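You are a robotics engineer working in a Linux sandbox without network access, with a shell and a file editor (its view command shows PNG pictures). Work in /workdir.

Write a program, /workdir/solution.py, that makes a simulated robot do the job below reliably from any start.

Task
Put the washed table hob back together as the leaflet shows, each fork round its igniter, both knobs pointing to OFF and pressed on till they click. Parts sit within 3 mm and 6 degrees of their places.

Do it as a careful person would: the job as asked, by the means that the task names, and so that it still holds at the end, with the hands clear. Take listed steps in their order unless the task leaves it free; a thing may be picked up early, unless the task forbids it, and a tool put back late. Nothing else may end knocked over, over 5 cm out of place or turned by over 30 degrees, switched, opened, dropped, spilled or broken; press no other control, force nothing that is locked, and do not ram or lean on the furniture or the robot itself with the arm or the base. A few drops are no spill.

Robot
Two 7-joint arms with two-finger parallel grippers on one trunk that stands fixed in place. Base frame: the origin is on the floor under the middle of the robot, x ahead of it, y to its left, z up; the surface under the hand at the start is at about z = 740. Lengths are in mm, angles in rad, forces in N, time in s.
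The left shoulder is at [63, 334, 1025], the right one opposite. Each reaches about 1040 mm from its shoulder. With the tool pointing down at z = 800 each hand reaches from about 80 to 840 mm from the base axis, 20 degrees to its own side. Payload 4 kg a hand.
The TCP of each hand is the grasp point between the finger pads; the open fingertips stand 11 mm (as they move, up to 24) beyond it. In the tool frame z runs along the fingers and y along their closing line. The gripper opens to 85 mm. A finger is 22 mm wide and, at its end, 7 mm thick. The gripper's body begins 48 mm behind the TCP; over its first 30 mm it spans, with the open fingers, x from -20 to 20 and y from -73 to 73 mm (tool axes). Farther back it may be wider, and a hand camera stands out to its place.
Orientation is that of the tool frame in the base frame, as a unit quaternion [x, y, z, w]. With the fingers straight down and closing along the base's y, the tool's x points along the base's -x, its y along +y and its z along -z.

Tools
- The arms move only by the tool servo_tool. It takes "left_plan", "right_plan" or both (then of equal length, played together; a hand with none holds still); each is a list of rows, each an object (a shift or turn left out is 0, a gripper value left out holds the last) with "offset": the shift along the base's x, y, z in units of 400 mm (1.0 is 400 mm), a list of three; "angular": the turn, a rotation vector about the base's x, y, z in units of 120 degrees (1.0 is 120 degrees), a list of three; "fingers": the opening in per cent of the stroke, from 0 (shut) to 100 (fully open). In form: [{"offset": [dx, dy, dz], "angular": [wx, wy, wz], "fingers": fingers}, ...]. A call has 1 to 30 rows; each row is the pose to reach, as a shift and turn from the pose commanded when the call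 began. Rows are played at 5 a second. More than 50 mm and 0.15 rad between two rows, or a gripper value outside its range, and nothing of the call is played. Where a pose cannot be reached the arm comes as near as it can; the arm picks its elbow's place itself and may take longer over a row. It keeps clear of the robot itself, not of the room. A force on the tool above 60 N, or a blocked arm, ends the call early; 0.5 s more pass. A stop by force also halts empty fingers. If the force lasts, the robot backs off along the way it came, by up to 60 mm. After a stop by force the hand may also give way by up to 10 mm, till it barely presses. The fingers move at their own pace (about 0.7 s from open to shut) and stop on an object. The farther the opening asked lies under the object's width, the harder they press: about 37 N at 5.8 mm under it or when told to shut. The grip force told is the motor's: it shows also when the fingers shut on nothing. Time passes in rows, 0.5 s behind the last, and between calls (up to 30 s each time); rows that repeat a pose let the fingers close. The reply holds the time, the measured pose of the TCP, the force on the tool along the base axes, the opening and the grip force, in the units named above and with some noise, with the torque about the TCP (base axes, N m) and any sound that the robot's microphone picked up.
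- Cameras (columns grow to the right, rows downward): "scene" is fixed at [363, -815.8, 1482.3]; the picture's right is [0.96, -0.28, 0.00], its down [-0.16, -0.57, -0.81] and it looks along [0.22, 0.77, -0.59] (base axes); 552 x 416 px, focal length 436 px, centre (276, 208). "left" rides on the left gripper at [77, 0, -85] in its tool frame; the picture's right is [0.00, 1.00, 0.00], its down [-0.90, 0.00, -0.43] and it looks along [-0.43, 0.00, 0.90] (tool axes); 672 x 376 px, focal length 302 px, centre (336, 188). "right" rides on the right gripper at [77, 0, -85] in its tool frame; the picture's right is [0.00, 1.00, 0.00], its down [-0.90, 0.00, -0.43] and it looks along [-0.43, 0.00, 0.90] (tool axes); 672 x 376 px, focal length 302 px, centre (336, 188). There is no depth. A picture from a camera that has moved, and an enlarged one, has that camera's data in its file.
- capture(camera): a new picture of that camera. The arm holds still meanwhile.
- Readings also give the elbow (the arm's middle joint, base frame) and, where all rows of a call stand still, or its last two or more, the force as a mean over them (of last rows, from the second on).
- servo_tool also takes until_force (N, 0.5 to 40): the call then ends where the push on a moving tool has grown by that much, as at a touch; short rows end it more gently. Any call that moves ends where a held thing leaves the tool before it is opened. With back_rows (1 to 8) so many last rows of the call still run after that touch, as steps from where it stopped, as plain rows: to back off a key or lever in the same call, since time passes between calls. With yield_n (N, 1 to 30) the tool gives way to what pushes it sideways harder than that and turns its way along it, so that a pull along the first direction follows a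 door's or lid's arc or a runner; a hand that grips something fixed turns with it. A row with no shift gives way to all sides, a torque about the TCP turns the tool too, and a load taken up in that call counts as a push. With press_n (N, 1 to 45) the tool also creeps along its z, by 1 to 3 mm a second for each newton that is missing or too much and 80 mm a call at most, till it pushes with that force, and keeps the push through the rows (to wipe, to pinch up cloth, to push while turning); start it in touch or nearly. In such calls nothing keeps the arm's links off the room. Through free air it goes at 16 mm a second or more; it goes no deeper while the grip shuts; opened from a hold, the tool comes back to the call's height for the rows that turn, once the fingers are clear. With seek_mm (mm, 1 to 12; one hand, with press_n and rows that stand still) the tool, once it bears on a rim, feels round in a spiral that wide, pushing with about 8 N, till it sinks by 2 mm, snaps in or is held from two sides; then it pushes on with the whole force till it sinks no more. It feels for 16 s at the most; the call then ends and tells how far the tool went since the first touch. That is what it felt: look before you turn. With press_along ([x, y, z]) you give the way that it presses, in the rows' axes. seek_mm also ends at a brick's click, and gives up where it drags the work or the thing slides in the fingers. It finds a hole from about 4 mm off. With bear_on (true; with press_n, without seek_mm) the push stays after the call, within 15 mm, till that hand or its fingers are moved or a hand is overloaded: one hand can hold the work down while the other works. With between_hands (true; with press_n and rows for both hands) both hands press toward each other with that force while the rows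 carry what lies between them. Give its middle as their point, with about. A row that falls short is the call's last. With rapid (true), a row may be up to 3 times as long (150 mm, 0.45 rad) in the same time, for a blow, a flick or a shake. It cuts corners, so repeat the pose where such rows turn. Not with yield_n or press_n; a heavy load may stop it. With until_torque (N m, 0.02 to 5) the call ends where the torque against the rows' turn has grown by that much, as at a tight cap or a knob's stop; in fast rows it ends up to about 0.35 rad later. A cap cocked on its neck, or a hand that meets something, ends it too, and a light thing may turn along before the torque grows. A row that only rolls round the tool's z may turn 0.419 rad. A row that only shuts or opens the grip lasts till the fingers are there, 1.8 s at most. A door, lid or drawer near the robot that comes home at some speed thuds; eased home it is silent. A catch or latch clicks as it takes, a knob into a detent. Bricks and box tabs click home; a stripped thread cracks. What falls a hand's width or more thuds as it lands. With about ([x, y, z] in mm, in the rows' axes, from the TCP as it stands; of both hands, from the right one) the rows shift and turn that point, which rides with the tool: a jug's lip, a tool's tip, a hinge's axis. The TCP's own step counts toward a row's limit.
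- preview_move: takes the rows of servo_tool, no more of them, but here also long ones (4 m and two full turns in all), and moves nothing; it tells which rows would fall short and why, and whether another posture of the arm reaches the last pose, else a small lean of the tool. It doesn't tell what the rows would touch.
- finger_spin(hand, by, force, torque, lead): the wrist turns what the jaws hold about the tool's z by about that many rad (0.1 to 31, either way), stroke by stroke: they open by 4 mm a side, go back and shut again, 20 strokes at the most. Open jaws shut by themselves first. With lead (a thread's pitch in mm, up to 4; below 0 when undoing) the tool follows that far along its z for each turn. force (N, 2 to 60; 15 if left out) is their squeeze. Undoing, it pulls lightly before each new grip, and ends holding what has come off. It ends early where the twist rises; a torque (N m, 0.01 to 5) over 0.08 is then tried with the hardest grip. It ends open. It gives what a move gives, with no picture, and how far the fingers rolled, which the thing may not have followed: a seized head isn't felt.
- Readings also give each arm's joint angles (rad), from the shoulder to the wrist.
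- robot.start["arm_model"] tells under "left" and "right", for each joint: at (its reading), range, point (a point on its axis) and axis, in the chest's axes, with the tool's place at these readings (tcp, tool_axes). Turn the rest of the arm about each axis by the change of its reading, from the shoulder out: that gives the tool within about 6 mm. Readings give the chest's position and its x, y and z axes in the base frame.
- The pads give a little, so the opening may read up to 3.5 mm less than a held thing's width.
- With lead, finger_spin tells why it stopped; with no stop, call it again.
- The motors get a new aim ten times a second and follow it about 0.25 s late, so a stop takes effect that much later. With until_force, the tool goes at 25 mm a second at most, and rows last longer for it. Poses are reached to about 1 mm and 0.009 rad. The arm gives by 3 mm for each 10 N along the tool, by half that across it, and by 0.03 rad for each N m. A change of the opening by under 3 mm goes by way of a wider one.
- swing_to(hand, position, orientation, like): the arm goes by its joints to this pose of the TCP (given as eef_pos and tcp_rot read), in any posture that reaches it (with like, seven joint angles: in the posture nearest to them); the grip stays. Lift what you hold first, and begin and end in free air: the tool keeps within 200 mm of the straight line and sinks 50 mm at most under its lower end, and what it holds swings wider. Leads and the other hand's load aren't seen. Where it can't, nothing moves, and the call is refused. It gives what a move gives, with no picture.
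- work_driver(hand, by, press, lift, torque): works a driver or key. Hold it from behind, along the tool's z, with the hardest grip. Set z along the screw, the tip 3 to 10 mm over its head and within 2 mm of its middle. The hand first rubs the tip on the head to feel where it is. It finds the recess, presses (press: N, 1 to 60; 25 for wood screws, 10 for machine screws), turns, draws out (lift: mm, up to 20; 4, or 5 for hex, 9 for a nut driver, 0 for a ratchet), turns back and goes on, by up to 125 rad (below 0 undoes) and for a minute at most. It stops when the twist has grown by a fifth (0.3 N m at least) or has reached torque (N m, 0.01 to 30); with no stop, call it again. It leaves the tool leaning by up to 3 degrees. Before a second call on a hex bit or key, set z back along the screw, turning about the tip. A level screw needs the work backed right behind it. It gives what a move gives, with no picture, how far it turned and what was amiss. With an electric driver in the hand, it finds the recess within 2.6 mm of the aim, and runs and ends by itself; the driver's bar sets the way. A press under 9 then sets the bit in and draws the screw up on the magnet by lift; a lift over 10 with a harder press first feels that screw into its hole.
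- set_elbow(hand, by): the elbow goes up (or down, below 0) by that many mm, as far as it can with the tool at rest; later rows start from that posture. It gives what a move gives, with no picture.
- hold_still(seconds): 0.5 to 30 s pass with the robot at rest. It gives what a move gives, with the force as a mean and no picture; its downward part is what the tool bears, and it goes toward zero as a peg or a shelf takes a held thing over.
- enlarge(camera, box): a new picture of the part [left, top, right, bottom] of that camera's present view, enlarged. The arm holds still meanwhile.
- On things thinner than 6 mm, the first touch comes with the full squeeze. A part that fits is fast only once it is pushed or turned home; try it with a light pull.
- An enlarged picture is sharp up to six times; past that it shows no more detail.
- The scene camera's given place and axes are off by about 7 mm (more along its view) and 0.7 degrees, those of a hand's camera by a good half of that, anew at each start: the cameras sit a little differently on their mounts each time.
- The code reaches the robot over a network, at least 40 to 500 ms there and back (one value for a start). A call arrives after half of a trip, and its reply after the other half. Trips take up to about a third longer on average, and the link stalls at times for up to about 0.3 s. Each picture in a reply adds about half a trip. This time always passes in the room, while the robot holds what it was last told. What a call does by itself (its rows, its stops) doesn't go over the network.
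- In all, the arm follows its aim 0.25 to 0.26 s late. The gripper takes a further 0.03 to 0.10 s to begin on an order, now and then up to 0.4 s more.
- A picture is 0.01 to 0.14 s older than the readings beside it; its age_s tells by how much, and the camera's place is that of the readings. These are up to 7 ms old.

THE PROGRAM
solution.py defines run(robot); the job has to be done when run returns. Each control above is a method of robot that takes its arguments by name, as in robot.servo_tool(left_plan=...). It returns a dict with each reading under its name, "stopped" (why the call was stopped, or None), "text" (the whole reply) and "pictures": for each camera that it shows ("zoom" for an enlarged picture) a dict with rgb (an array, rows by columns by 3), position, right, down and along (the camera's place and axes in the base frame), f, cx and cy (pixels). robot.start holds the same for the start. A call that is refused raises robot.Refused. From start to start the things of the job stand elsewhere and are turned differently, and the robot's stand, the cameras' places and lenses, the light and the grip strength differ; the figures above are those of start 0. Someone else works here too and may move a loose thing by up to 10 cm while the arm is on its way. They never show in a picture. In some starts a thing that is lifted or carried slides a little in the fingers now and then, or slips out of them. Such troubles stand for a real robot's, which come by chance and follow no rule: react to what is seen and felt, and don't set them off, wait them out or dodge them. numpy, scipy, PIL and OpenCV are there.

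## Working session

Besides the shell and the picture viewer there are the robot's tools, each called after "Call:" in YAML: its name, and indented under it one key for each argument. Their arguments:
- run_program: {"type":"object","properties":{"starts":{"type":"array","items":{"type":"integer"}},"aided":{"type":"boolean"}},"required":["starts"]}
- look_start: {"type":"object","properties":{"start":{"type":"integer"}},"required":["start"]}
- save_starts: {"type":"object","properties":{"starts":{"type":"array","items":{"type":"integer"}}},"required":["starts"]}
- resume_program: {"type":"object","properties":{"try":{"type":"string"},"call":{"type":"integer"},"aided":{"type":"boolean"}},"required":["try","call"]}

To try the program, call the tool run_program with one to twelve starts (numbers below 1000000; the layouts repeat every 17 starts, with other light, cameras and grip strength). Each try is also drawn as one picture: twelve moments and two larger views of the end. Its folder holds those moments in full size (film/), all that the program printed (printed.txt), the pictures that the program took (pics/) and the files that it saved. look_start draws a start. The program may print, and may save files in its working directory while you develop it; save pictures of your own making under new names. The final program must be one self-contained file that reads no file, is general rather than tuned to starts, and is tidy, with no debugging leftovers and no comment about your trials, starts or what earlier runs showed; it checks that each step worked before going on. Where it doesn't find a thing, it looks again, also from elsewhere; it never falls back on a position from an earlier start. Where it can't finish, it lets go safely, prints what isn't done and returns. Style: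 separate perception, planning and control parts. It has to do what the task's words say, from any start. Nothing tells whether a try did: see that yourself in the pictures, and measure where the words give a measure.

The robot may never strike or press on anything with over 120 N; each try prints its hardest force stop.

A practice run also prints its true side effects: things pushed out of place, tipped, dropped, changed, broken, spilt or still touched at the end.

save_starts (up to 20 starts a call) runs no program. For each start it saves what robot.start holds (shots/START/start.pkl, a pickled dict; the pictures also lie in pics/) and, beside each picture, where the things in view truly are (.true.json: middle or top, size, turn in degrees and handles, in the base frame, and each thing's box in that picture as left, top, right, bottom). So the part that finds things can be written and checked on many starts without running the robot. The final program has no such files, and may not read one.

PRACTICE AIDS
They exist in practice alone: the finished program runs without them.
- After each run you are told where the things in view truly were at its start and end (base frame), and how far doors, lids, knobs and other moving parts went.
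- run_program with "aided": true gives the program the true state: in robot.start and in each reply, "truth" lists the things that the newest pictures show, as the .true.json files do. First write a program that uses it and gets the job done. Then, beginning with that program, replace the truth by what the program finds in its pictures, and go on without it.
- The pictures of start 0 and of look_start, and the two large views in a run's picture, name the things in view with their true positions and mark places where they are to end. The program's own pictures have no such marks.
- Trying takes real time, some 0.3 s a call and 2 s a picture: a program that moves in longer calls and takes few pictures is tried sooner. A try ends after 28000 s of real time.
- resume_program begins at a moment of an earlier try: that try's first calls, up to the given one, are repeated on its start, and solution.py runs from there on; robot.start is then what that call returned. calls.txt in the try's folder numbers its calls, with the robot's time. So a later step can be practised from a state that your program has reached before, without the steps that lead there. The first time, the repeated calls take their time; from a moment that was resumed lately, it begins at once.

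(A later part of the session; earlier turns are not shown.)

```bash
cd /workdir && cat src/d_planning.py
```

```text
# ======================================================================================
# Planning: which arm takes a part in which grip, and the way through the air
# ======================================================================================

SHOULDERS = {'left': np.array([60.0, 330.0, 1025.0]), 'right': np.array([60.0, -330.0, 1025.0])}
UPPER_ARM, FOREARM, WRIST_TO_TCP = 421.0, 314.0, 309.5
REST_JOINTS = np.array([-27.0, 6, 0, 111, 0, 63, 0])     # of either arm when parked, with the elbow up

# By how much the fingers are wider than the part on their way to it, and away from it.
TAKING_ROOM = {'pan': 8, 'head': 18, 'ring': 18, 'cover': 18, 'support': 22, 'knob': 18}
LEAVING_ROOM = {'pan': 5, 'head': 12, 'ring': 12, 'cover': 12, 'support': 14, 'knob': 12}
TIGHT_COST = 10.0           # of going down round a part with the fingers hardly wider than it
DETOUR_COST = 8.0           # of setting a part down on the way and taking it anew


def hand_pose(position, yaw=0.0, lean=0.0, roll=0.0):
    """The tool pointing down, with its camera toward `yaw` and its fingertips leaning that way by `lean`."""
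    turn = Rotation.from_euler('ZYX', [yaw, -lean, roll], degrees=True)
    return pose(position, rotation=turn.as_matrix() * (1, -1, -1))


def bearing(side, position):
    offset = np.asarray(position) - SHOULDERS[side]
    return np.degrees(np.arctan2(offset[..., 1], offset[..., 0]))


def excess(value, limit, scale):
    return (np.maximum(value - limit, 0) / scale) ** 2


def posture_cost(side, tools, rise=50.0):
    """How awkward these tool poses, and those up to `rise` above them, are for the arm. Infinite out of reach."""
    fingers = tools[:, :3, 2]
    wrist = tools[:, :3, 3] - WRIST_TO_TCP * fingers - SHOULDERS[side]
    near, far = np.linalg.norm(wrist, axis=1), np.linalg.norm(wrist + (0, 0, rise), axis=1)
    outward = wrist * (1, 1, 0) / np.linalg.norm(wrist[:, :2], axis=1, keepdims=True)
    sideways = np.cross((0, 0, 1), outward)
    opening = np.arccos(np.clip((UPPER_ARM ** 2 + near ** 2 - FOREARM ** 2) / (2 * UPPER_ARM * near), -1, 1))
    elevation = (np.arcsin(wrist[:, 2] / near) + opening)[:, None]
    forearm = (wrist - UPPER_ARM * (np.cos(elevation) * outward + np.sin(elevation) * (0, 0, 1))) / FOREARM
    hinge = np.cross(forearm, fingers)
    bend = np.degrees(np.arcsin(np.clip((hinge * sideways).sum(1), -1, 1)))
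    last_joint = np.degrees(np.abs(np.arctan2((hinge * tools[:, :3, 0]).sum(1), -(hinge * tools[:, :3, 1]).sum(1))))
    yaw = np.degrees(np.arctan2(tools[:, 1, 0], tools[:, 0, 0]))
    twist = np.maximum(last_joint, np.abs(wrap(yaw - bearing(side, tools[:, :3, 3]))))
    fold = np.degrees(np.arccos(np.clip((forearm * fingers).sum(1), -1, 1)))
    aside = wrist[:, 1] * np.sign(SHOULDERS[side][1])
    cost = (twist / 200) ** 2
    for value, easy, scale, limit in ((far, 695, 15, 727), (-near, -300, 25, -255), (-bend, -18, 10, -3), (fold, 105, 6, 117),
                                      (twist, 120, 25, 166), (aside, 330, 40, 430), (-aside, 480, 60, 630)):
        cost += np.where(value < limit, excess(value, easy, scale), np.inf)
    return cost


def hand_points(width):
    """Points on the underside of the fingers, the gripper's body and the camera, in the tool frame."""
    tip = fingertip_reach(width)
    points = [(x, side * (width / 2 + y), tip - up) for x in np.linspace(-11, 11, 5) for side in (-1, 1)
              for y, up in ((0, 0), (7, 0), (12, 15), (15, 30), (23, 40), (30, 48))]
    for x_span, y, z in (((-20, 20), 73, -48), ((-20, 20), 73, -78), ((-58, -35), 30, -73), ((62, 95), 18, -68)):
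        points += itertools.product(np.linspace(*x_span, 4), np.linspace(-y, y, int(y / 5.5) + 1), [z])
    return np.array(points)


def underside_points(shape):
    """Points that fill the underside of a part, in its own frame."""
    radius = max(shape.radius, 40 if shape.kind == 'head' else 0)
    return np.vstack([circle(r, 0)[::3, :3] for r in np.linspace(radius, 5, int(radius / 15) + 1)])


def clearances(thing, points):
    """For each solid of a thing: how far beside it the points are, and how far above its top."""
    for kind, frame, size in thing.shape.solids:
        x, y, z = np.moveaxis(transform(inverse(thing.place @ frame), points), -1, 0)
        spans = [(np.hypot(x, y), *size[:2])] if kind == 'tube' else [(x, *size[:2]), (y, *size[2:4])]
        yield np.sqrt(sum((value - np.clip(value, low, high)) ** 2 for value, low, high in spans)), z - size[-1]


def placed_points(tools, points):
    return np.einsum('nij,mj->nmi', tools[:, :3, :3], points) + tools[:, None, :3, 3]


def crowding_cost(tools, width, things):
    """How close the hand comes to the things when it is lowered to these poses. Infinite where it touches one."""
    points, cost = placed_points(tools, hand_points(width)), np.zeros(len(tools))
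    for thing in things:
        if np.linalg.norm(tools[:, :2, 3] - thing.place[:2, 3], axis=1).min() < thing.shape.radius + 130:
            room = np.min([np.hypot(beside, np.maximum(above, 0)).min(1) for beside, above in clearances(thing, points)], axis=0)
            cost += np.where(room < 1.5, np.inf, excess(-room, -14, 6))
    return cost


def lift_needed(tools, points, things, margin):
    """How far each tool pose has to rise for the points on it to pass over the table and the things."""
    points = placed_points(tools, points)
    lift = TABLE_Z + margin - points[..., 2].min(1)
    for thing in things:
        for beside, above in clearances(thing, points):
            lift = np.maximum(lift, np.where(beside < margin, margin - above, -np.inf).max(1))
    return np.maximum(lift, 0)


@dataclass(eq=False)
class Grip:
    taking: np.ndarray      # the tool's pose in the part's frame as the fingers shut
    holding: np.ndarray     # and once the part hangs in them
    width: float            # the opening on the part
    cost: float


def rim_grip(side):
    """A pinch on a pan's sloping rim, with one fingertip set on the table. The pan swings till the pads lie flat."""
    def stance(tip, roll):
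        return hand_pose(tip, -90 * side, 0, -roll * side) @ pose((0, 0, -fingertip_reach(0)))

    return Grip(stance((72, 0, 3), 22), stance((71.5, 0, 5.5), 36.5), 4.2, 0.0)


def grips(shape):
    """The ways to hold a part. The fingertips always stay above its underside."""
    def grip(point, yaw, width, lean, cost=0.0):
        pads = np.add(point, (0, 0, 4 + 11 * np.sin(np.radians(abs(lean)))))
        tool = hand_pose(pads, yaw, lean) @ pose((0, 0, 4 - fingertip_reach(width)))
        return Grip(tool, tool, width, cost + (lean / 14) ** 2 * (2 if lean < 0 else 1))

    leans = (0, 5, 10, 15, 20)
    if shape is PAN:
        return [rim_grip(side) for side in (-1, 1)]
    if shape is SUPPORT:
        return [grip((48, 0, 42), 180, 6.6, lean) for lean in (*leans, 25, 30)]
    if shape is KNOB.reverse:
        return [grip((0, 0, 8), 0, 35.6, lean) for lean in (0, 25, 50)]
    if shape is KNOB:
        by_bar = [grip((0, 0, 14.5), yaw, 11.9, lean) for yaw in (0, 180) for lean in (-20, -10, *leans, 25, 30)]
        by_skirt = [grip((0, 0, 2), yaw, 35.6, lean, 25) for yaw in range(0, 360, 45) for lean in (0, 15)]
        return by_bar + by_skirt
    if shape.kind == 'head':
        by_rim = [grip((0, 0, 6), yaw + skew, 2 * shape.radius, lean, (skew / 40) ** 2)
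                  for yaw in (0, 180) for skew in range(-45, 46, 15) for lean in (-10, *leans)]
        by_fork = [grip((20 - shape.radius / 2, 0, 6), yaw, 40 + shape.radius, lean, 25)
                   for yaw in (-90, 90) for lean in (0, 15)]
        return by_rim + by_fork
    return [grip((0, 0, 2 if shape.kind == 'ring' else 4), 0, 2 * shape.radius, lean) for lean in leans]


def drawn_back(shape, stance, width):
    """A tool pose in the part's frame, drawn back between the fingers till they are just above the part."""
    way = np.array([0, 0, 1]) - stance[2, 1] * stance[:3, 1]
    depth = shape.height + 8 - transform(stance, (0, 0, fingertip_reach(width)))[2]
    return pose(way * depth / way[2]) @ stance


def stance_costs(side, shape, place, stances, openings, things):
    """The part's equivalent turns at a place, and the cost of each stance of the tool at each of them."""
    turns = np.array([place @ pose(yaw=yaw) for yaw in np.arange(0, 360, shape.period or 15)])
    tools, openings = np.concatenate([turns @ stance for stance in stances]), np.repeat(openings, len(turns))
    askew = tools[:, 2, 1] - np.repeat([stance[2, 1] for stance in stances], len(turns))
    cost = posture_cost(side, tools) + (askew / 0.15) ** 2
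    beside = [thing for thing in things if thing.shape is not HOB or place[2, 3] < TABLE_Z + HOB_TOP - 4]
    for opening in np.unique(openings[np.isfinite(cost)]):
        usable = np.isfinite(cost) & (openings == opening)
        cost[usable] += crowding_cost(tools[usable], opening, beside)
    return turns, cost.reshape(len(stances), -1)


def differences(tools, other):
    """How unlike another one each tool pose is, roughly in mm."""
    return (np.linalg.norm(tools[..., :3, 3] - other[:3, 3], axis=-1)
            + 40 * np.linalg.norm(tools[..., :3, :3] - other[:3, :3], axis=(-2, -1)))


@dataclass(eq=False)
class Transfer:
    side: str
    grip: Grip
    opening: float          # of the fingers on their way to the part
    start: np.ndarray       # the part's pose where it is taken, turned so that the grip applies
    end: np.ndarray         # and where it is set down
    cost: float

    @property
    def grasp(self):
        return self.start @ self.grip.taking


def cost_of(transfer):
    return transfer.cost if transfer else np.inf


def free_spots(shape, things):
    """Some spots on the table, apart from each other, with room for the part and the fingers."""
    spots = np.mgrid[340:620:20, -260:640:20, TABLE_Z:TABLE_Z + 1].reshape(3, -1).T
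    room = np.min([beside for thing in things for beside, _ in clearances(thing, spots)], axis=0) - shape.radius
    room = np.minimum(room, spots[:, 0] - 270 - shape.radius)
    chosen = []
    for index in np.argsort(np.abs(spots[:, 1]) / 20 - np.minimum(room, 45)):
        if room[index] > 12 and all(np.linalg.norm(spots[index] - spot) > 90 for spot in chosen):
            chosen.append(spots[index])
    yaws = np.arange(0, shape.period, 45) if shape.period > 45 else [0]
    return [pose(spot, yaw) for spot in chosen[:10] for yaw in yaws]


def spot_for(side, shape, stance, opening, things, near):
    """The best pose on the table for a part that the tool holds in this stance, or None."""
    best, least = None, np.inf
    for spot in free_spots(shape, things):
        turns, costs = stance_costs(side, shape, spot, [stance], [opening], things)
        if costs.min() + apart(spot, near) / 150 < least:
            best, least = turns[costs.argmin()], costs.min() + apart(spot, near) / 150
    return best


class Planner:
    def __init__(self):
        self.failed = []    # transfers that went wrong; others are tried first

    def taking_costs(self, side, shape, start, openings, things, hovering):
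        """The part's equivalent turns where it lies, and the cost of taking it in each grip at each of them."""
        turns, costs = stance_costs(side, shape, start, [grip.taking for grip in grips(shape)], openings, things)
        if shape is PAN:
            raised = pose((0, 0, 25)) @ start
            costs += stance_costs(side, shape, raised, [grip.holding for grip in grips(shape)], openings, things)[1]
        tools = np.array([turns @ grip.taking for grip in grips(shape)])
        for failed in self.failed:
            costs += 3 * (failed.side == side) * (differences(tools, failed.grasp) < 25)
        if hovering:
            costs += np.minimum(differences(tools, hovering.grasp) / 15, 1.5) if hovering.side == side else 1.5
        return turns, costs

    def direct(self, shape, start, end, things, hovering=None):
        """The best transfer in one grip, or None. `hovering` is a transfer for which an arm already waits."""
        choices, transfers = grips(shape), []
        widths, stances = np.array([grip.width for grip in choices]), [grip.holding for grip in choices]
        for room, tightness in ((TAKING_ROOM[shape.kind], 0), (7, TIGHT_COST)):
            openings = np.minimum(widths + room, 85)
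            for side in SHOULDERS:
                ends, setting = stance_costs(side, shape, end, stances, widths + LEAVING_ROOM[shape.kind], things)
                starts, taking = self.taking_costs(side, shape, start, openings, things, hovering)
                transfers += [Transfer(side, grip, opening, starts[first.argmin()], ends[last.argmin()],
                                       first.min() + last.min() + grip.cost + tightness)
                              for grip, opening, first, last in zip(choices, openings, taking, setting)]
            best = min(transfers, key=cost_of)
            if best.cost < TIGHT_COST:
                break
        return best if np.isfinite(best.cost) else None

    def route(self, shape, start, end, things, hovering=None):
        """The next transfer: straight to the end, or to a spot from which it goes better; with no end, to any spot.

        Gives the transfer, or None, and whether it leads to the end.
        """
        best = None if end is None else self.direct(shape, start, end, things, hovering)
        total, last = cost_of(best), True
        for spot in free_spots(shape, things) if total > DETOUR_COST else ():
            rest = DETOUR_COST + (apart(start, spot) / 150 if end is None else cost_of(self.direct(shape, spot, end, things)))
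            first = self.direct(shape, start, spot, things, hovering) if rest < total else None
            if cost_of(first) + rest < total:
                best, total, last = first, first.cost + rest, False
        return best, last


def rest_pose(side):
    outward = np.sign(SHOULDERS[side][1])
    return hand_pose((350, 480 * outward, 990), 25 * outward)


def offering_pose(side, grip):
    """Where a hand holds out a part sideways, for the other hand to take. The two share the grip's lean."""
    outward = np.sign(SHOULDERS[side][1])
    return hand_pose((520, 0, 980), (180 - tilt(grip.holding)) / 2 * outward, 0, -90 * outward)


def taking_over(shape, place, tool):
    """The grip on a part, and the pose for it, that is opposite to a hand at `tool` with the fingers crosswise."""
    crosswise = hand_pose(place[:3, 3], np.degrees(np.arctan2(-tool[1, 2], -tool[0, 2])), 90)
    choices = [(grip, place @ pose(yaw=yaw) @ grip.holding)
               for grip in grips(shape) for yaw in np.arange(0, 360, shape.period or 5)]
    return min(choices, key=lambda choice: gap(choice[1], crosswise)[1] + 180 - tilt(choice[0].holding))


def polar(side, tool, twist_near=0.0):
    """A tool pose as bearing and distance from the shoulder, height, yaw against that bearing, lean and roll."""
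    yaw, pitch, roll = Rotation.from_matrix(tool[:3, :3] * (1, -1, -1)).as_euler('ZYX', degrees=True)
    azimuth = bearing(side, tool[:3, 3])
    distance = np.linalg.norm((tool[:3, 3] - SHOULDERS[side])[:2])
    return np.array([azimuth, distance, tool[2, 3], twist_near + wrap(yaw - azimuth - twist_near), -pitch, roll])


def from_polar(side, azimuth, distance, z, twist, lean, roll):
    return hand_pose(SHOULDERS[side] * (1, 1, 0) + distance * direction(azimuth) + (0, 0, z), azimuth + twist, lean, roll)


def air_path(side, start, twist, goal, points, things, floor, step):
    """Tool poses, one for each row, that lead over the things to the goal. `points` stay above `floor` on the way."""
    course = np.linspace(polar(side, start, twist), polar(side, goal), 41)
    tools = np.array([from_polar(side, *stop) for stop in course])
    from_ends = np.minimum(*(np.linalg.norm(tools[:, :2, 3] - end[:2, 3], axis=1) for end in (start, goal)))
    lift = np.maximum(lift_needed(tools, points, things, 12), floor - placed_points(tools, points)[..., 2].min(1) - excess(-from_ends, -40, 4))
    lift = ndimage.maximum_filter1d(lift + np.minimum(from_ends / 4, 10) * (lift > 0), 3)
    heights = course[:, 2] + lift
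    heights = np.minimum(np.maximum.accumulate(heights), np.maximum.accumulate(heights[::-1])[::-1])
    course = np.vstack([course[0], np.c_[course[:, :2], heights, course[:, 3:]], course[-1]])
    tools = np.array([from_polar(side, *stop) for stop in course])
    turns = Rotation.from_matrix(tools[1:, :3, :3] @ tools[:-1, :3, :3].transpose(0, 2, 1)).magnitude()
    shifts = np.linalg.norm(np.diff(tools[:, :3, 3], axis=0) * (1, 1, 1.6), axis=1)
    effort = np.r_[0, np.cumsum(np.maximum(shifts / step, turns / 0.135) + 1e-6)]
    marks = np.cumsum(np.r_[0.5, np.ones(int(effort[-1])), 0.5])
    stops = np.array([np.interp(marks / marks[-1] * effort[-1], effort, column) for column in course.T]).T
    return [from_polar(side, *stop) for stop in stops]
```

```bash
cd /workdir && cat src/e_control.py
```

```text
# ======================================================================================
# Control: an arm with its gripper and camera, and the handling of one part
# ======================================================================================

class Trouble(Exception):
    """A step did not go as it should."""


class Arm:
    def __init__(self, robot, side, both):
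        self.robot, self.side, self.both = robot, side, both
        self.clicked = False            # whether a click was heard since this was last reset
        self.parked = False
        self.read(robot.start)
        self.aim = self.tool            # the commanded pose, from which the rows of a call count
        self.offsets = []               # of the camera's stated place against the hand's
        self.correction = np.eye(4)
        self.views = [self.view(robot.start['pictures'][side])]
        self.table = table_colour(self.views[0])

    def listen(self, reply):
        self.clicked |= any(sound in str(reply.get('heard')) for sound in ('snap', 'click'))
        return reply

    def read(self, reply):
        turn = Rotation.from_quat(reply[self.side + '_tcp_rot'])
        self.tool = pose(reply[self.side + '_eef_pos'], rotation=turn.as_matrix())
        self.width = reply[self.side + '_grip_width']
        self.twist = np.degrees(reply[self.side + '_joint angles'][6]) * (-1 if self.side == 'left' else 1)

    def view(self, picture):
        tool = camera_pose(picture) @ inverse(CAMERA_MOUNT)
        self.offsets.append((tool - self.tool)[:3, 3])
        return View(picture, pose(-np.median(self.offsets, axis=0)) @ tool, self.width, self.correction)

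    def look(self):
        return self.view(self.listen(self.robot.capture(camera=self.side))['pictures'][self.side])

    def call(self, tools, width=None, **options):
        """Plays these tool poses, one to a row. Gives the reason if the call was stopped."""
        motions = [motion(self.aim, tool) for tool in tools]
        rows = [{'offset': (step[:3] / 400).tolist(), 'angular': (step[3:] / 120).tolist()} for step in motions]
        if width is not None:
            rows[0]['fingers'] = float(np.clip(width / 0.85, 0, 100))
        self.parked = False
        try:
            reply = self.listen(self.robot.servo_tool(**{self.side + '_plan': rows}, **options))
        except self.robot.Refused as refusal:
            raise Trouble(f'a move was refused ({refusal})')
        self.read(reply)
        stopped = reply['stopped']
        for arm in self.both.values() if stopped else ():   # a stop makes both arms keep the poses that they are in
            arm.read(reply)
            arm.aim = arm.tool
        allowed = (3, 1) if 'out of reach' in reply['text'] else (10, 4)
        if not stopped and np.any(gap(self.tool, tools[-1]) > allowed):
            stopped = 'the arm does not reach its pose'
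        self.aim = self.tool if stopped or 'press_n' in options else tools[-1]
        return stopped

    def play(self, tools, width=None):
        """Plays any number of poses through free air, and comes to rest at the last."""
        tools = [*tools, tools[-1]]
        while tools:
            rows = list(itertools.takewhile(lambda tool: gap(self.aim, tool)[1] < 165, tools[:30]))
            stopped = self.call(rows, width)
            if stopped:
                raise Trouble(stopped)
            tools = tools[len(rows):]

    def unwind(self):
        """Swings to the rest pose in the posture for which the moves are planned. That also sets the aim anew."""
        rest = rest_pose(self.side)
        for _ in range(3):
            with contextlib.suppress(self.robot.Refused):
                self.read(self.robot.swing_to(hand=self.side, position=rest[:3, 3].tolist(),
                                              orientation=Rotation.from_matrix(rest[:3, :3]).as_quat().tolist(),
                                              like=np.radians(REST_JOINTS).tolist()))
                self.aim = self.tool
                return

    def move(self, *goals, step=30.0, width=None):
        """Goes straight through these poses."""
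        legs = zip((self.aim, *goals), goals)
        self.play([tool for start, goal in legs for tool in straight(start, goal, step)], width)

    def drop_to(self, goal):
        """Goes level till it is over a pose, and then down to it."""
        self.move(pose((0, 0, max(self.aim[2, 3] - goal[2, 3], 0))) @ goal, goal)

    def rise(self, height, step=25.0):
        self.move(pose((0, 0, height)) @ self.aim, step=step)

    def travel(self, goal, things, load=None, width=None):
        """Goes to a pose over all things. `load` are points on a held part, in the tool frame."""
        if tilt(self.tool) < 115:       # with the hand held sideways, a low path would bring the elbow onto the table
            self.move(rest_pose(self.side))
        points = np.vstack([hand_points(self.width), hand_points(width or self.width) if load is None else load])
        step = 46 if load is None else 36
        self.play(air_path(self.side, self.aim, self.twist, goal, points, things, TABLE_Z + 72, step), width)

    def feel(self, goal, force, step):
        """Goes slowly toward a pose and stops at a touch."""
        step = max(step, gap(self.aim, goal)[0] / 28)
        stopped = self.call(straight(self.aim, goal, step) + [goal], until_force=force)
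        if stopped and 'force' not in stopped:
            raise Trouble(stopped)

    def seek(self, force):
        """Feels round for the hole that the held part has just missed, and pushes it in."""
        self.call([self.aim] * 3, press_n=force, seek_mm=4, press_along=[0, 0, -1])


class Hold:
    """An arm's hold on one part, from gripping it to letting it go. `things` are all the others."""

    def __init__(self, arm, shape, grip, things):
        self.arm, self.shape, self.grip, self.things = arm, shape, grip, things
        self.held = inverse(grip.holding)       # the part's pose in the tool frame
        self.lifted = False

    @property
    def place(self):
        return self.arm.tool @ self.held

    @property
    def load(self):
        """Points on the part's underside, in the tool frame."""
        return transform(self.held, underside_points(self.shape))

    def check_grip(self):
        if self.arm.width < 1 or abs(self.arm.width - self.grip.width) > 3.5:
            raise Trouble(f'the fingers are {self.arm.width:.1f} mm apart instead of {self.grip.width:.1f}')

    def take(self, place):
        """Grips the part at this place and lifts it a little."""
        arm, grip = self.arm, self.grip
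        arm.drop_to(place @ drawn_back(self.shape, grip.taking, grip.width))
        arm.feel(place @ grip.taking, 3.5, 3)
        if (arm.tool - place @ grip.taking)[2, 3] > 3.5:
            raise Trouble('the fingers met something on the way down')
        arm.call([arm.aim] * 2, 0)
        self.check_grip()
        self.lifted = True
        arm.move(pose((0, 0, 25)) @ place @ grip.holding, step=10)
        self.check_grip()

    def carry(self, end):
        """Carries the part to where the camera sees both it and the place where it is to end."""
        goal = end @ inverse(self.held)
        hover = pose((0 if self.shape in (PAN, SUPPORT) else -28) * direction(heading(goal))) @ goal
        lift = lift_needed(np.array([goal, hover]), np.vstack([self.load, hand_points(self.arm.width)]), self.things, 12)
        self.arm.travel(pose((0, 0, max(*lift, 26))) @ hover, self.things, self.load)
        self.check_grip()

    def watch(self):
        """Takes a picture, and notes from it how the part lies in the fingers."""
        view = self.arm.look()
        fit = fit_held(view, self.shape, view.tool @ self.held)
        if quality(fit) < 0.55:
            raise Trouble('it cannot be made out in the fingers')
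        self.held = inverse(view.tool) @ fit.place
        return view

    def lower(self, end, push, slack=1.5):
        """Lowers the part onto a place till it bears there. Gives how far short of it that was."""
        arm, goal = self.arm, end @ inverse(self.held)
        if not np.isfinite(posture_cost(arm.side, goal[None], 15)[0]):
            raise Trouble('it has slid too far in the fingers')
        if arm.tool[2, 3] < goal[2, 3] + 15:
            arm.rise(max(goal[2, 3] + 16 - arm.aim[2, 3], 5))
        arm.drop_to(pose((0, 0, 16)) @ goal)
        arm.feel(pose((0, 0, -slack - 0.3 * push)) @ goal, push, 2)
        self.check_grip()
        short, pressing = (arm.tool - goal)[2, 3], (arm.tool - arm.aim)[2, 3]
        if pressing > 0.7:
            arm.call([pose((0, 0, pressing)) @ arm.aim])
        return short

    def centre(self, seat):
        """Shifts the part, which bears on its seat, to the middle of its play."""
        for _ in range(2):
            if apart(self.place, seat) > 0.8:
                self.arm.call([pose(np.r_[(seat - self.place)[:2, 3], 0.3]) @ self.arm.aim])

    def let_go(self):
        """Opens, and draws the fingers away from the part."""
        arm, stance = self.arm, self.grip.holding
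        arm.call([arm.aim] * 2, max(arm.width, self.grip.width - 1) + LEAVING_ROOM[self.shape.kind])
        clear = arm.aim @ inverse(stance) @ drawn_back(self.shape, stance, self.grip.width)
        arm.move(clear, pose((0, 0, 32)) @ clear, step=20)

    def turn_over(self, taker):
        """Passes the part to the other arm, which takes it from beneath. From then on this is that arm's hold."""
        giver, reverse = self.arm, self.shape.reverse
        giver.travel(rest_pose(giver.side), self.things, self.load)
        giver.move(offering_pose(giver.side, self.grip))
        self.watch()
        grip, goal = taking_over(reverse, self.place @ nudged(np.eye(4), np.r_[0, 0, reverse.height, 180, 0, 0]), giver.tool)
        empty = taker
        try:
            taker.move(goal @ pose((0, 0, -90)), goal @ pose((0, 0, -35)), width=grip.width + TAKING_ROOM[reverse.kind])
            taker.feel(goal, 4, 3)
            taker.call([taker.aim] * 2, 0)
            if abs(taker.width - grip.width) > 3.5:
                raise Trouble('the other hand did not get hold of it')
            self.arm, self.shape, self.grip, self.held, empty = taker, reverse, grip, inverse(grip.holding), giver
        finally:
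            empty.call([empty.aim] * 2, 85)
            empty.move(empty.aim @ pose((0, 0, -60)), rest_pose(empty.side))

    def put_aside(self):
        """Gets rid of the part after a trouble: onto a free spot of the table, or else onto what is beneath it."""
        if not self.lifted or self.arm.width < 1:
            return
        try:
            for stance in (inverse(self.held), self.grip.holding):
                opening = self.grip.width + LEAVING_ROOM[self.shape.kind]
                spot = spot_for(self.arm.side, self.shape, stance, opening, self.things, self.place)
                if spot is not None:
                    self.held = inverse(stance)
                    with contextlib.suppress(Trouble):
                        self.arm.rise(25)
                    self.carry(spot)
                    self.lower(spot, 4, slack=8)
                    return
        except Trouble as trouble:
            print(f'{self.shape.name}: {trouble}')
        if self.arm.width >= 1:
            self.arm.feel(pose((0, 0, TABLE_Z - 5 - self.place[2, 3])) @ self.arm.aim, 4, 3)
```

```bash
cd /workdir && cat src/f_job.py
```

```text
# ======================================================================================
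# The job: keeping track of the things, and the steps of the leaflet
# ======================================================================================

# Views of the whole table: the arm, the camera's place, and the tool's lean. The first four are always taken.
OVERVIEWS = [('left', (560, 380, 1160), 0), ('left', (620, 380, 1160), 28),
             ('right', (560, -180, 1160), 0), ('right', (620, -180, 1160), 28),
             ('left', (620, 130, 1160), 28), ('left', (560, 100, 1130), 0),
             ('left', (620, 540, 1130), 20), ('right', (620, -50, 1130), 28)]
# Views of one spot: how far the camera is short of it and to its side, its height, and the tool's turn and lean.
NEAR_LOOKS = [(0, 0, 1080, 0, 25), (-100, 0, 1070, 0, 0), (100, 0, 1070, 0, 38), (-100, 0, 1070, 90, 0),
              (-100, 0, 1070, -90, 0)]
CALIBRATION_LOOKS = [(120, 0, 1040, 0, 35), (210, 80, 1010, 100, 0), (210, -80, 1010, -100, 0), (200, 0, 960, 0, 10)]


def camera_at(eye, yaw, lean):
    """The tool pose that brings the hand camera to a point."""
    return hand_pose(eye, yaw, lean) @ pose(-CAMERA_MOUNT[:3, 3])


class Workplace:
    """The two arms, and what they have seen of the hob and the parts."""

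    def __init__(self, robot, shapes):
        self.arms = {}
        self.arms.update((side, Arm(robot, side, self.arms)) for side in SHOULDERS)
        self.parts = [Thing(shape) for shape in shapes]
        self.hob = []

    def things(self, but=None):
        return [thing for thing in self.hob + self.parts if thing.place is not None and thing is not but]

    def use(self, side):
        """Gives an arm, with the other one out of its way."""
        for arm in self.arms.values():
            if arm.side != side:
                self.park(arm)
        return self.arms[side]

    def park(self, arm):
        if not arm.parked:
            self.go(arm, rest_pose(arm.side))
            arm.unwind()
            arm.parked = True

    def park_both(self):
        for side in ('right', 'left'):
            self.park(self.arms[side])

    def go(self, arm, goal):
        """Takes an empty hand to a pose that need not be met exactly."""
        try:
            arm.travel(goal, self.things(), width=85)
        except Trouble as trouble:
            print(f'{arm.side} arm: {trouble}')

    def look_from(self, side, tool):
        self.go(self.use(side), tool)
        return self.arms[side].look()

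    def loose_sightings(self, arm, view):
        """The parts on the table in a view, without the pictures of them on the leaflet behind the hob."""
        def on_table(place):
            x, y, _ = transform(inverse(hob), place[:3, 3])
            return not (-150 < x < 95 and abs(y) < 200) and not (abs(y) < 250 and place[0, 3] > hob[0, 3] + 170)

        hob, fixed = self.hob[0].place, [thing for thing in self.things() if thing.fixed]
        return [fit for fit in find_parts(view, arm.table, fixed) if on_table(fit.place)]

    def assign(self, sightings):
        """Gives each part whose place is not known the best spot that no other part claims."""
        for part in self.parts:
            if part.place is None:
                part.place = best_spot([fit for fit in sightings if fit.shape is part.shape and all(
                    apart(fit.place, other.place) > 25 for other in self.things() if not other.fixed)])

    def survey(self):
        """Finds the hob and the parts, and how each camera sits on its mount."""
        self.park_both()
        for number, (side, eye, lean) in enumerate(OVERVIEWS):
            if number < 4 or not self.hob:
                self.arms[side].views.append(self.look_from(side, camera_at(eye, 0, lean)))
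                found = find_hob(self.arms[side].views[-1])
                self.hob = self.hob or ([] if found is None else hob_things(found))
        if not self.hob:
            raise Trouble('the hob was not found')
        self.assign([fit for arm in self.arms.values() for view in arm.views for fit in self.loose_sightings(arm, view)])
        for side in ('right', 'left'):
            self.calibrate(self.arms[side])
        for part in self.parts:
            if part.place is None:
                self.search(part)

    def calibrate(self, arm):
        x, y, _ = self.hob[0].place[:3, 3]
        y = y + 100 if arm.side == 'left' else min(y - 100, 0)
        for shift in (0, -50, 50):
            yaw = bearing(arm.side, (x - 120, y + shift, 0))
            for back, aside, z, turn, lean in CALIBRATION_LOOKS:
                arm.views.append(self.look_from(arm.side, camera_at((x - back, y + shift + aside, z), yaw + turn, lean)))
            correction = calibrate(arm.views, self.things())
            if correction is not None:
                arm.correction, arm.views = correction, []
                return
        raise Trouble(f'the {arm.side} camera could not be calibrated')

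    def near_looks(self, point):
        """Arms and tool poses that give good views of a point; those of the arm that is not parked first."""
        looks = []
        for side in sorted(SHOULDERS, key=lambda side: self.arms[side].parked):
            for back, aside, z, turn, lean in NEAR_LOOKS:
                yaw = bearing(side, point) + turn
                tool = camera_at(np.r_[point[:2], z] - back * direction(yaw) + aside * direction(yaw + 90), yaw, lean)
                if posture_cost(side, tool[None], 0)[0] < 8:
                    looks.append((side, tool))
        return looks

    def search(self, part, near=None):
        """Looks for a part round the place where it was last, on and off the table; then over the whole table."""
        part.place, views = None, {}
        looks = [] if near is None else self.near_looks(near[:3, 3])[:4]
        for number, (side, tool) in enumerate(looks + [(side, camera_at(eye, 0, lean)) for side, eye, lean in OVERVIEWS]):
            view = self.look_from(side, tool)
            self.assign(self.loose_sightings(self.arms[side], view))
            views = dict([*views.items(), (view, self.arms[side].table)][-2:])
            if part.place is None and 0 < number < len(looks):
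                fit = find_fallen(views, part.shape, near[:3, 3], self.things())
                part.place = fit and settled(fit.place)
            if part.place is not None:
                return
        part.place = near
        raise Trouble(f'the {part.shape.name} was not found')


@dataclass
class Step:
    """A step of the leaflet, done once for each burner."""
    kind: str
    bases: tuple            # the kinds of things that it is centred on; it rests on or against the last
    height: float           # of its underside above the table when seated
    turn: float             # its heading against the hob's; None where that is free
    play: float             # how far it may seem turned from that heading
    rise: float             # how far its rim may seem to stand above where it belongs
    push: float             # the force at which setting it down ends

    def shape(self, size):
        sized = {'head': HEADS, 'ring': RINGS, 'cover': COVERS}
        return sized[self.kind][size] if self.kind in sized else next(s for s in PART_SHAPES if s.kind == self.kind)


LEAFLET = [Step('pan', ('burner',), 50, None, None, 2.9, 4),
           Step('head', ('burner',), 57, 180, 8.0, 4.5, 4),     # a fork beside the igniter is 14 degrees off
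           Step('ring', ('burner', 'head'), 76, None, None, 2.2, 4),
           Step('cover', ('burner', 'ring'), 81, None, None, 2.4, 4),
           Step('support', ('burner', 'pan'), 50, 45, 4.5, 4.0, 5),
           Step('knob', ('spindle',), 52, 0, 5.0, 5.0, 16)]
MOST_GOES = 50


def misfits(shape, place, seat, step):
    """How far a part is off its seat sideways, in heading, upward and downward, as shares of what may be."""
    turn = 0 if step.turn is None else wrap(heading(place) - heading(seat), shape.period) / step.play
    above, rim = (place - seat)[2, 3], np.radians(tilt(place)) * shape.radius
    return np.array([apart(place, seat) / 2.6, abs(turn), (above + rim) / step.rise, -above / 3.5])


class Assembly:
    def __init__(self, robot):
        self.site = Workplace(robot, [step.shape(size) for step in LEAFLET for size in BURNER_AT])
        self.planner = Planner()
        self.seated = {}        # (kind, size) -> the thing that is in its place on the hob
        self.shaken = False     # whether something went wrong since the seated parts were last looked over

    def seat_pose(self, step, size):
        middle = np.mean([self.seated[kind, size].place[:2, 3] for kind in step.bases], axis=0)
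        return pose(np.r_[middle, TABLE_Z + step.height], heading(self.site.hob[0].place) + (step.turn or 0))

    def in_place(self, place, step, size):
        return misfits(step.shape(size), place, self.seat_pose(step, size), step).max() < 1

    def confirm(self, arm, part):
        """Tells whether a picture shows the part about where it is thought to be, and notes its exact place."""
        view, others = arm.look(), [thing for thing in self.site.things(part) if thing.fixed]
        reach, freedom = (12, LYING) if lies_flat(part.place) else (5, PROPPED)
        fit = locate(view, part.shape, part.place, reach, others, freedom=freedom)
        unmoved = quality(fit) > 0.62 and apart(fit.place, part.place) < 3
        if fit.cover > 0.4 and (unmoved or quality(fit) > 0.72 and looks_like(view, part.shape, fit.place, arm.table)):
            part.place = fit.place
            return True
        return False

    def approach(self, part, seat):
        """Brings a hand over the part and confirms its place from there.

        Gives the transfer, and whether it ends at the seat.
        """
        hovering = None
        for _ in range(5):
            transfer, last = self.planner.route(part.shape, part.place, seat, self.site.things(part), hovering)
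            if transfer is None:
                raise Trouble('no grip takes it to its place')
            arm = self.site.use(transfer.side)
            if hovering and hovering.side == transfer.side and differences(transfer.grasp, hovering.grasp) < 30:
                return transfer, last
            over = pose((0, 0, part.shape.height + 38)) @ transfer.grasp
            try:
                arm.travel(over, self.site.things(), width=transfer.opening)
            except Trouble:
                self.planner.failed.append(transfer)
                raise
            hovering = transfer if self.confirm(arm, part) else None
            if not hovering:
                self.site.search(part, part.place)
        raise Trouble('its place could not be confirmed')

    def sight_base(self, view, step, size, part):
        """Measures anew the thing that the part is to rest on."""
        base = self.seated[step.bases[-1], size]
        fit = locate(view, base.shape, base.place, 3, [*self.site.things(base), part], turned=False)
        if quality(fit) > 0.72 and fit.cover > 0.25:
            base.place = pose((fit.place - base.place)[:3, 3] / 2) @ base.place

    def seat(self, hold, end, step, size):
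        """Lowers the held part into its place, and corrects it till a picture shows it there or a knob clicks."""
        arm, shape, planned = hold.arm, hold.shape, end @ hold.grip.holding
        view = hold.watch()
        self.sight_base(view, step, size, Thing(shape, hold.place))
        for go in range(4):
            arm.clicked = False
            yaw = heading(planned @ hold.held if step.turn is None else end)
            short = hold.lower(pose(self.seat_pose(step, size)[:3, 3], yaw), step.push)
            if shape is KNOB and not arm.clicked:
                arm.seek(22)
            elif shape not in (KNOB, PAN) and go and short > 2.5:
                arm.seek(8)
            if shape is KNOB and arm.clicked:
                return
            hold.watch()
            if shape is not KNOB and self.in_place(hold.place, step, size):
                hold.centre(self.seat_pose(step, size))
                return
        raise Trouble('it does not go into its place')

    def inspect(self, views, part, step, size):
        """Tells whether the part sits in its place. Where the views don't show it there, it is searched for."""
        shape, seat, others = part.shape, self.seat_pose(step, size), self.site.things(part)
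        start = pose(np.r_[part.place[:2, 3], seat[2, 3]], heading(part.place))
        level = locate(views[0], shape, start, 6, others, turned=shape is not SUPPORT)
        free = refine(views, shape, level.place, LOOSE, others)
        off = np.r_[misfits(shape, level.place, seat, step)[:2], misfits(shape, free.place, seat, step)[2:]]
        if quality(level) > 0.6 and off.max() < 1:
            part.place = level.place
            return True
        self.shaken = True
        self.site.search(part, part.place)
        return self.in_place(part.place, step, size)

    def bring(self, part, step, size):
        """Moves the part to its seat, or else to a spot on the table. Tells whether it is seated."""
        transfer, last = self.approach(part, step and self.seat_pose(step, size))
        hold = Hold(self.site.arms[transfer.side], part.shape, transfer.grip, self.site.things(part))
        try:
            hold.take(transfer.start)
            hold.carry(transfer.end)
            if last:
                self.seat(hold, transfer.end, step, size)
            else:
                hold.watch()
                hold.lower(transfer.end, 4, slack=4)
        except Trouble:
            self.planner.failed.append(transfer)
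            hold.put_aside()
            raise
        finally:
            part.place = settled(hold.place)
            hold.let_go()
        return last and self.inspect([hold.arm.look()], part, step, size)

    def attempt(self, part, step=None, size=None):
        """One go at a part: toward its seat in a step, or with none out of the way. After a trouble, finds it again."""
        try:
            part.fixed = self.bring(part, step, size)
        except Trouble as trouble:
            print(f'{part.shape.name}: {trouble}')
            self.shaken = True
            self.site.park_both()
            self.site.search(part, part.place)
            part.fixed = step is not None and part.shape is not KNOB and self.in_place(part.place, step, size)
        if part.fixed:
            self.seated[step.kind, size] = part

    def review(self):
        """Looks over the topmost parts. One that is out of place counts as loose again, and so do those after it."""
        count = len(self.seated)
        for base, size in itertools.product(('burner', 'spindle'), BURNER_AT):
            stack = [step for step in LEAFLET if step.bases[0] == base and (step.kind, size) in self.seated]
            looks = self.site.near_looks(self.seated[base, size].place[:3, 3])[:2] if stack else []
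            views, sound = [self.site.look_from(*look) for look in looks], True
            for step in stack:
                if sound and not any(step.kind in other.bases for other in stack):
                    sound = self.inspect(views, self.seated[step.kind, size], step, size)
                if not sound:
                    self.seated.pop((step.kind, size)).fixed = False
        self.shaken = len(self.seated) < count

    def choose(self):
        """The part, the step and the burner that are due next: within a step, those of the easiest pairing."""
        def effort(part, size):
            seat = self.seat_pose(step, size)
            transfer = self.planner.direct(part.shape, part.place, seat, self.site.things(part))
            return min(cost_of(transfer), 30) + apart(part.place, seat) / 200

        step = next(step for step in LEAFLET if any((step.kind, size) not in self.seated for size in BURNER_AT))
        sizes = [size for size in BURNER_AT if (step.kind, size) not in self.seated]
        loose = [part for part in self.site.parts if not part.fixed and part.shape.kind == step.kind]
        pairings = [list(zip(parts, sizes)) for parts in itertools.permutations(loose)
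                    if all(part.shape is step.shape(size) for part, size in zip(parts, sizes))]
        part, size = min(pairings, key=lambda pairs: sum(effort(*pair) for pair in pairs))[0]
        return part, step, size

    def assemble(self):
        """Follows the leaflet. A part that has come to lie askew is first cleared away, the topmost first."""
        self.site.survey()
        self.seated = dict(zip(itertools.product(('burner', 'spindle'), BURNER_AT), self.site.hob[1:]))
        for _ in range(MOST_GOES):
            loose = [part for part in self.site.parts if not part.fixed]
            strays = [part for part in loose if not lies_flat(part.place)]
            if strays:
                self.attempt(max(strays, key=lambda part: part.place[2, 3] + part.shape.height))
            elif loose and not self.shaken:
                self.attempt(*self.choose())
            else:
                self.review()
                if all(part.fixed for part in self.site.parts):
                    return
        raise Trouble('too much went wrong')


def run(robot):
    assembly = Assembly(robot)
    try:
        assembly.assemble()
    except Trouble as trouble:
        print(f'Stopped: {trouble}.')
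    assembly.site.park_both()
    undone = [part.shape.name for part in assembly.site.parts if not part.fixed]
    print('Not done: ' + ', '.join(undone) if undone else 'The hob is put together.')
```

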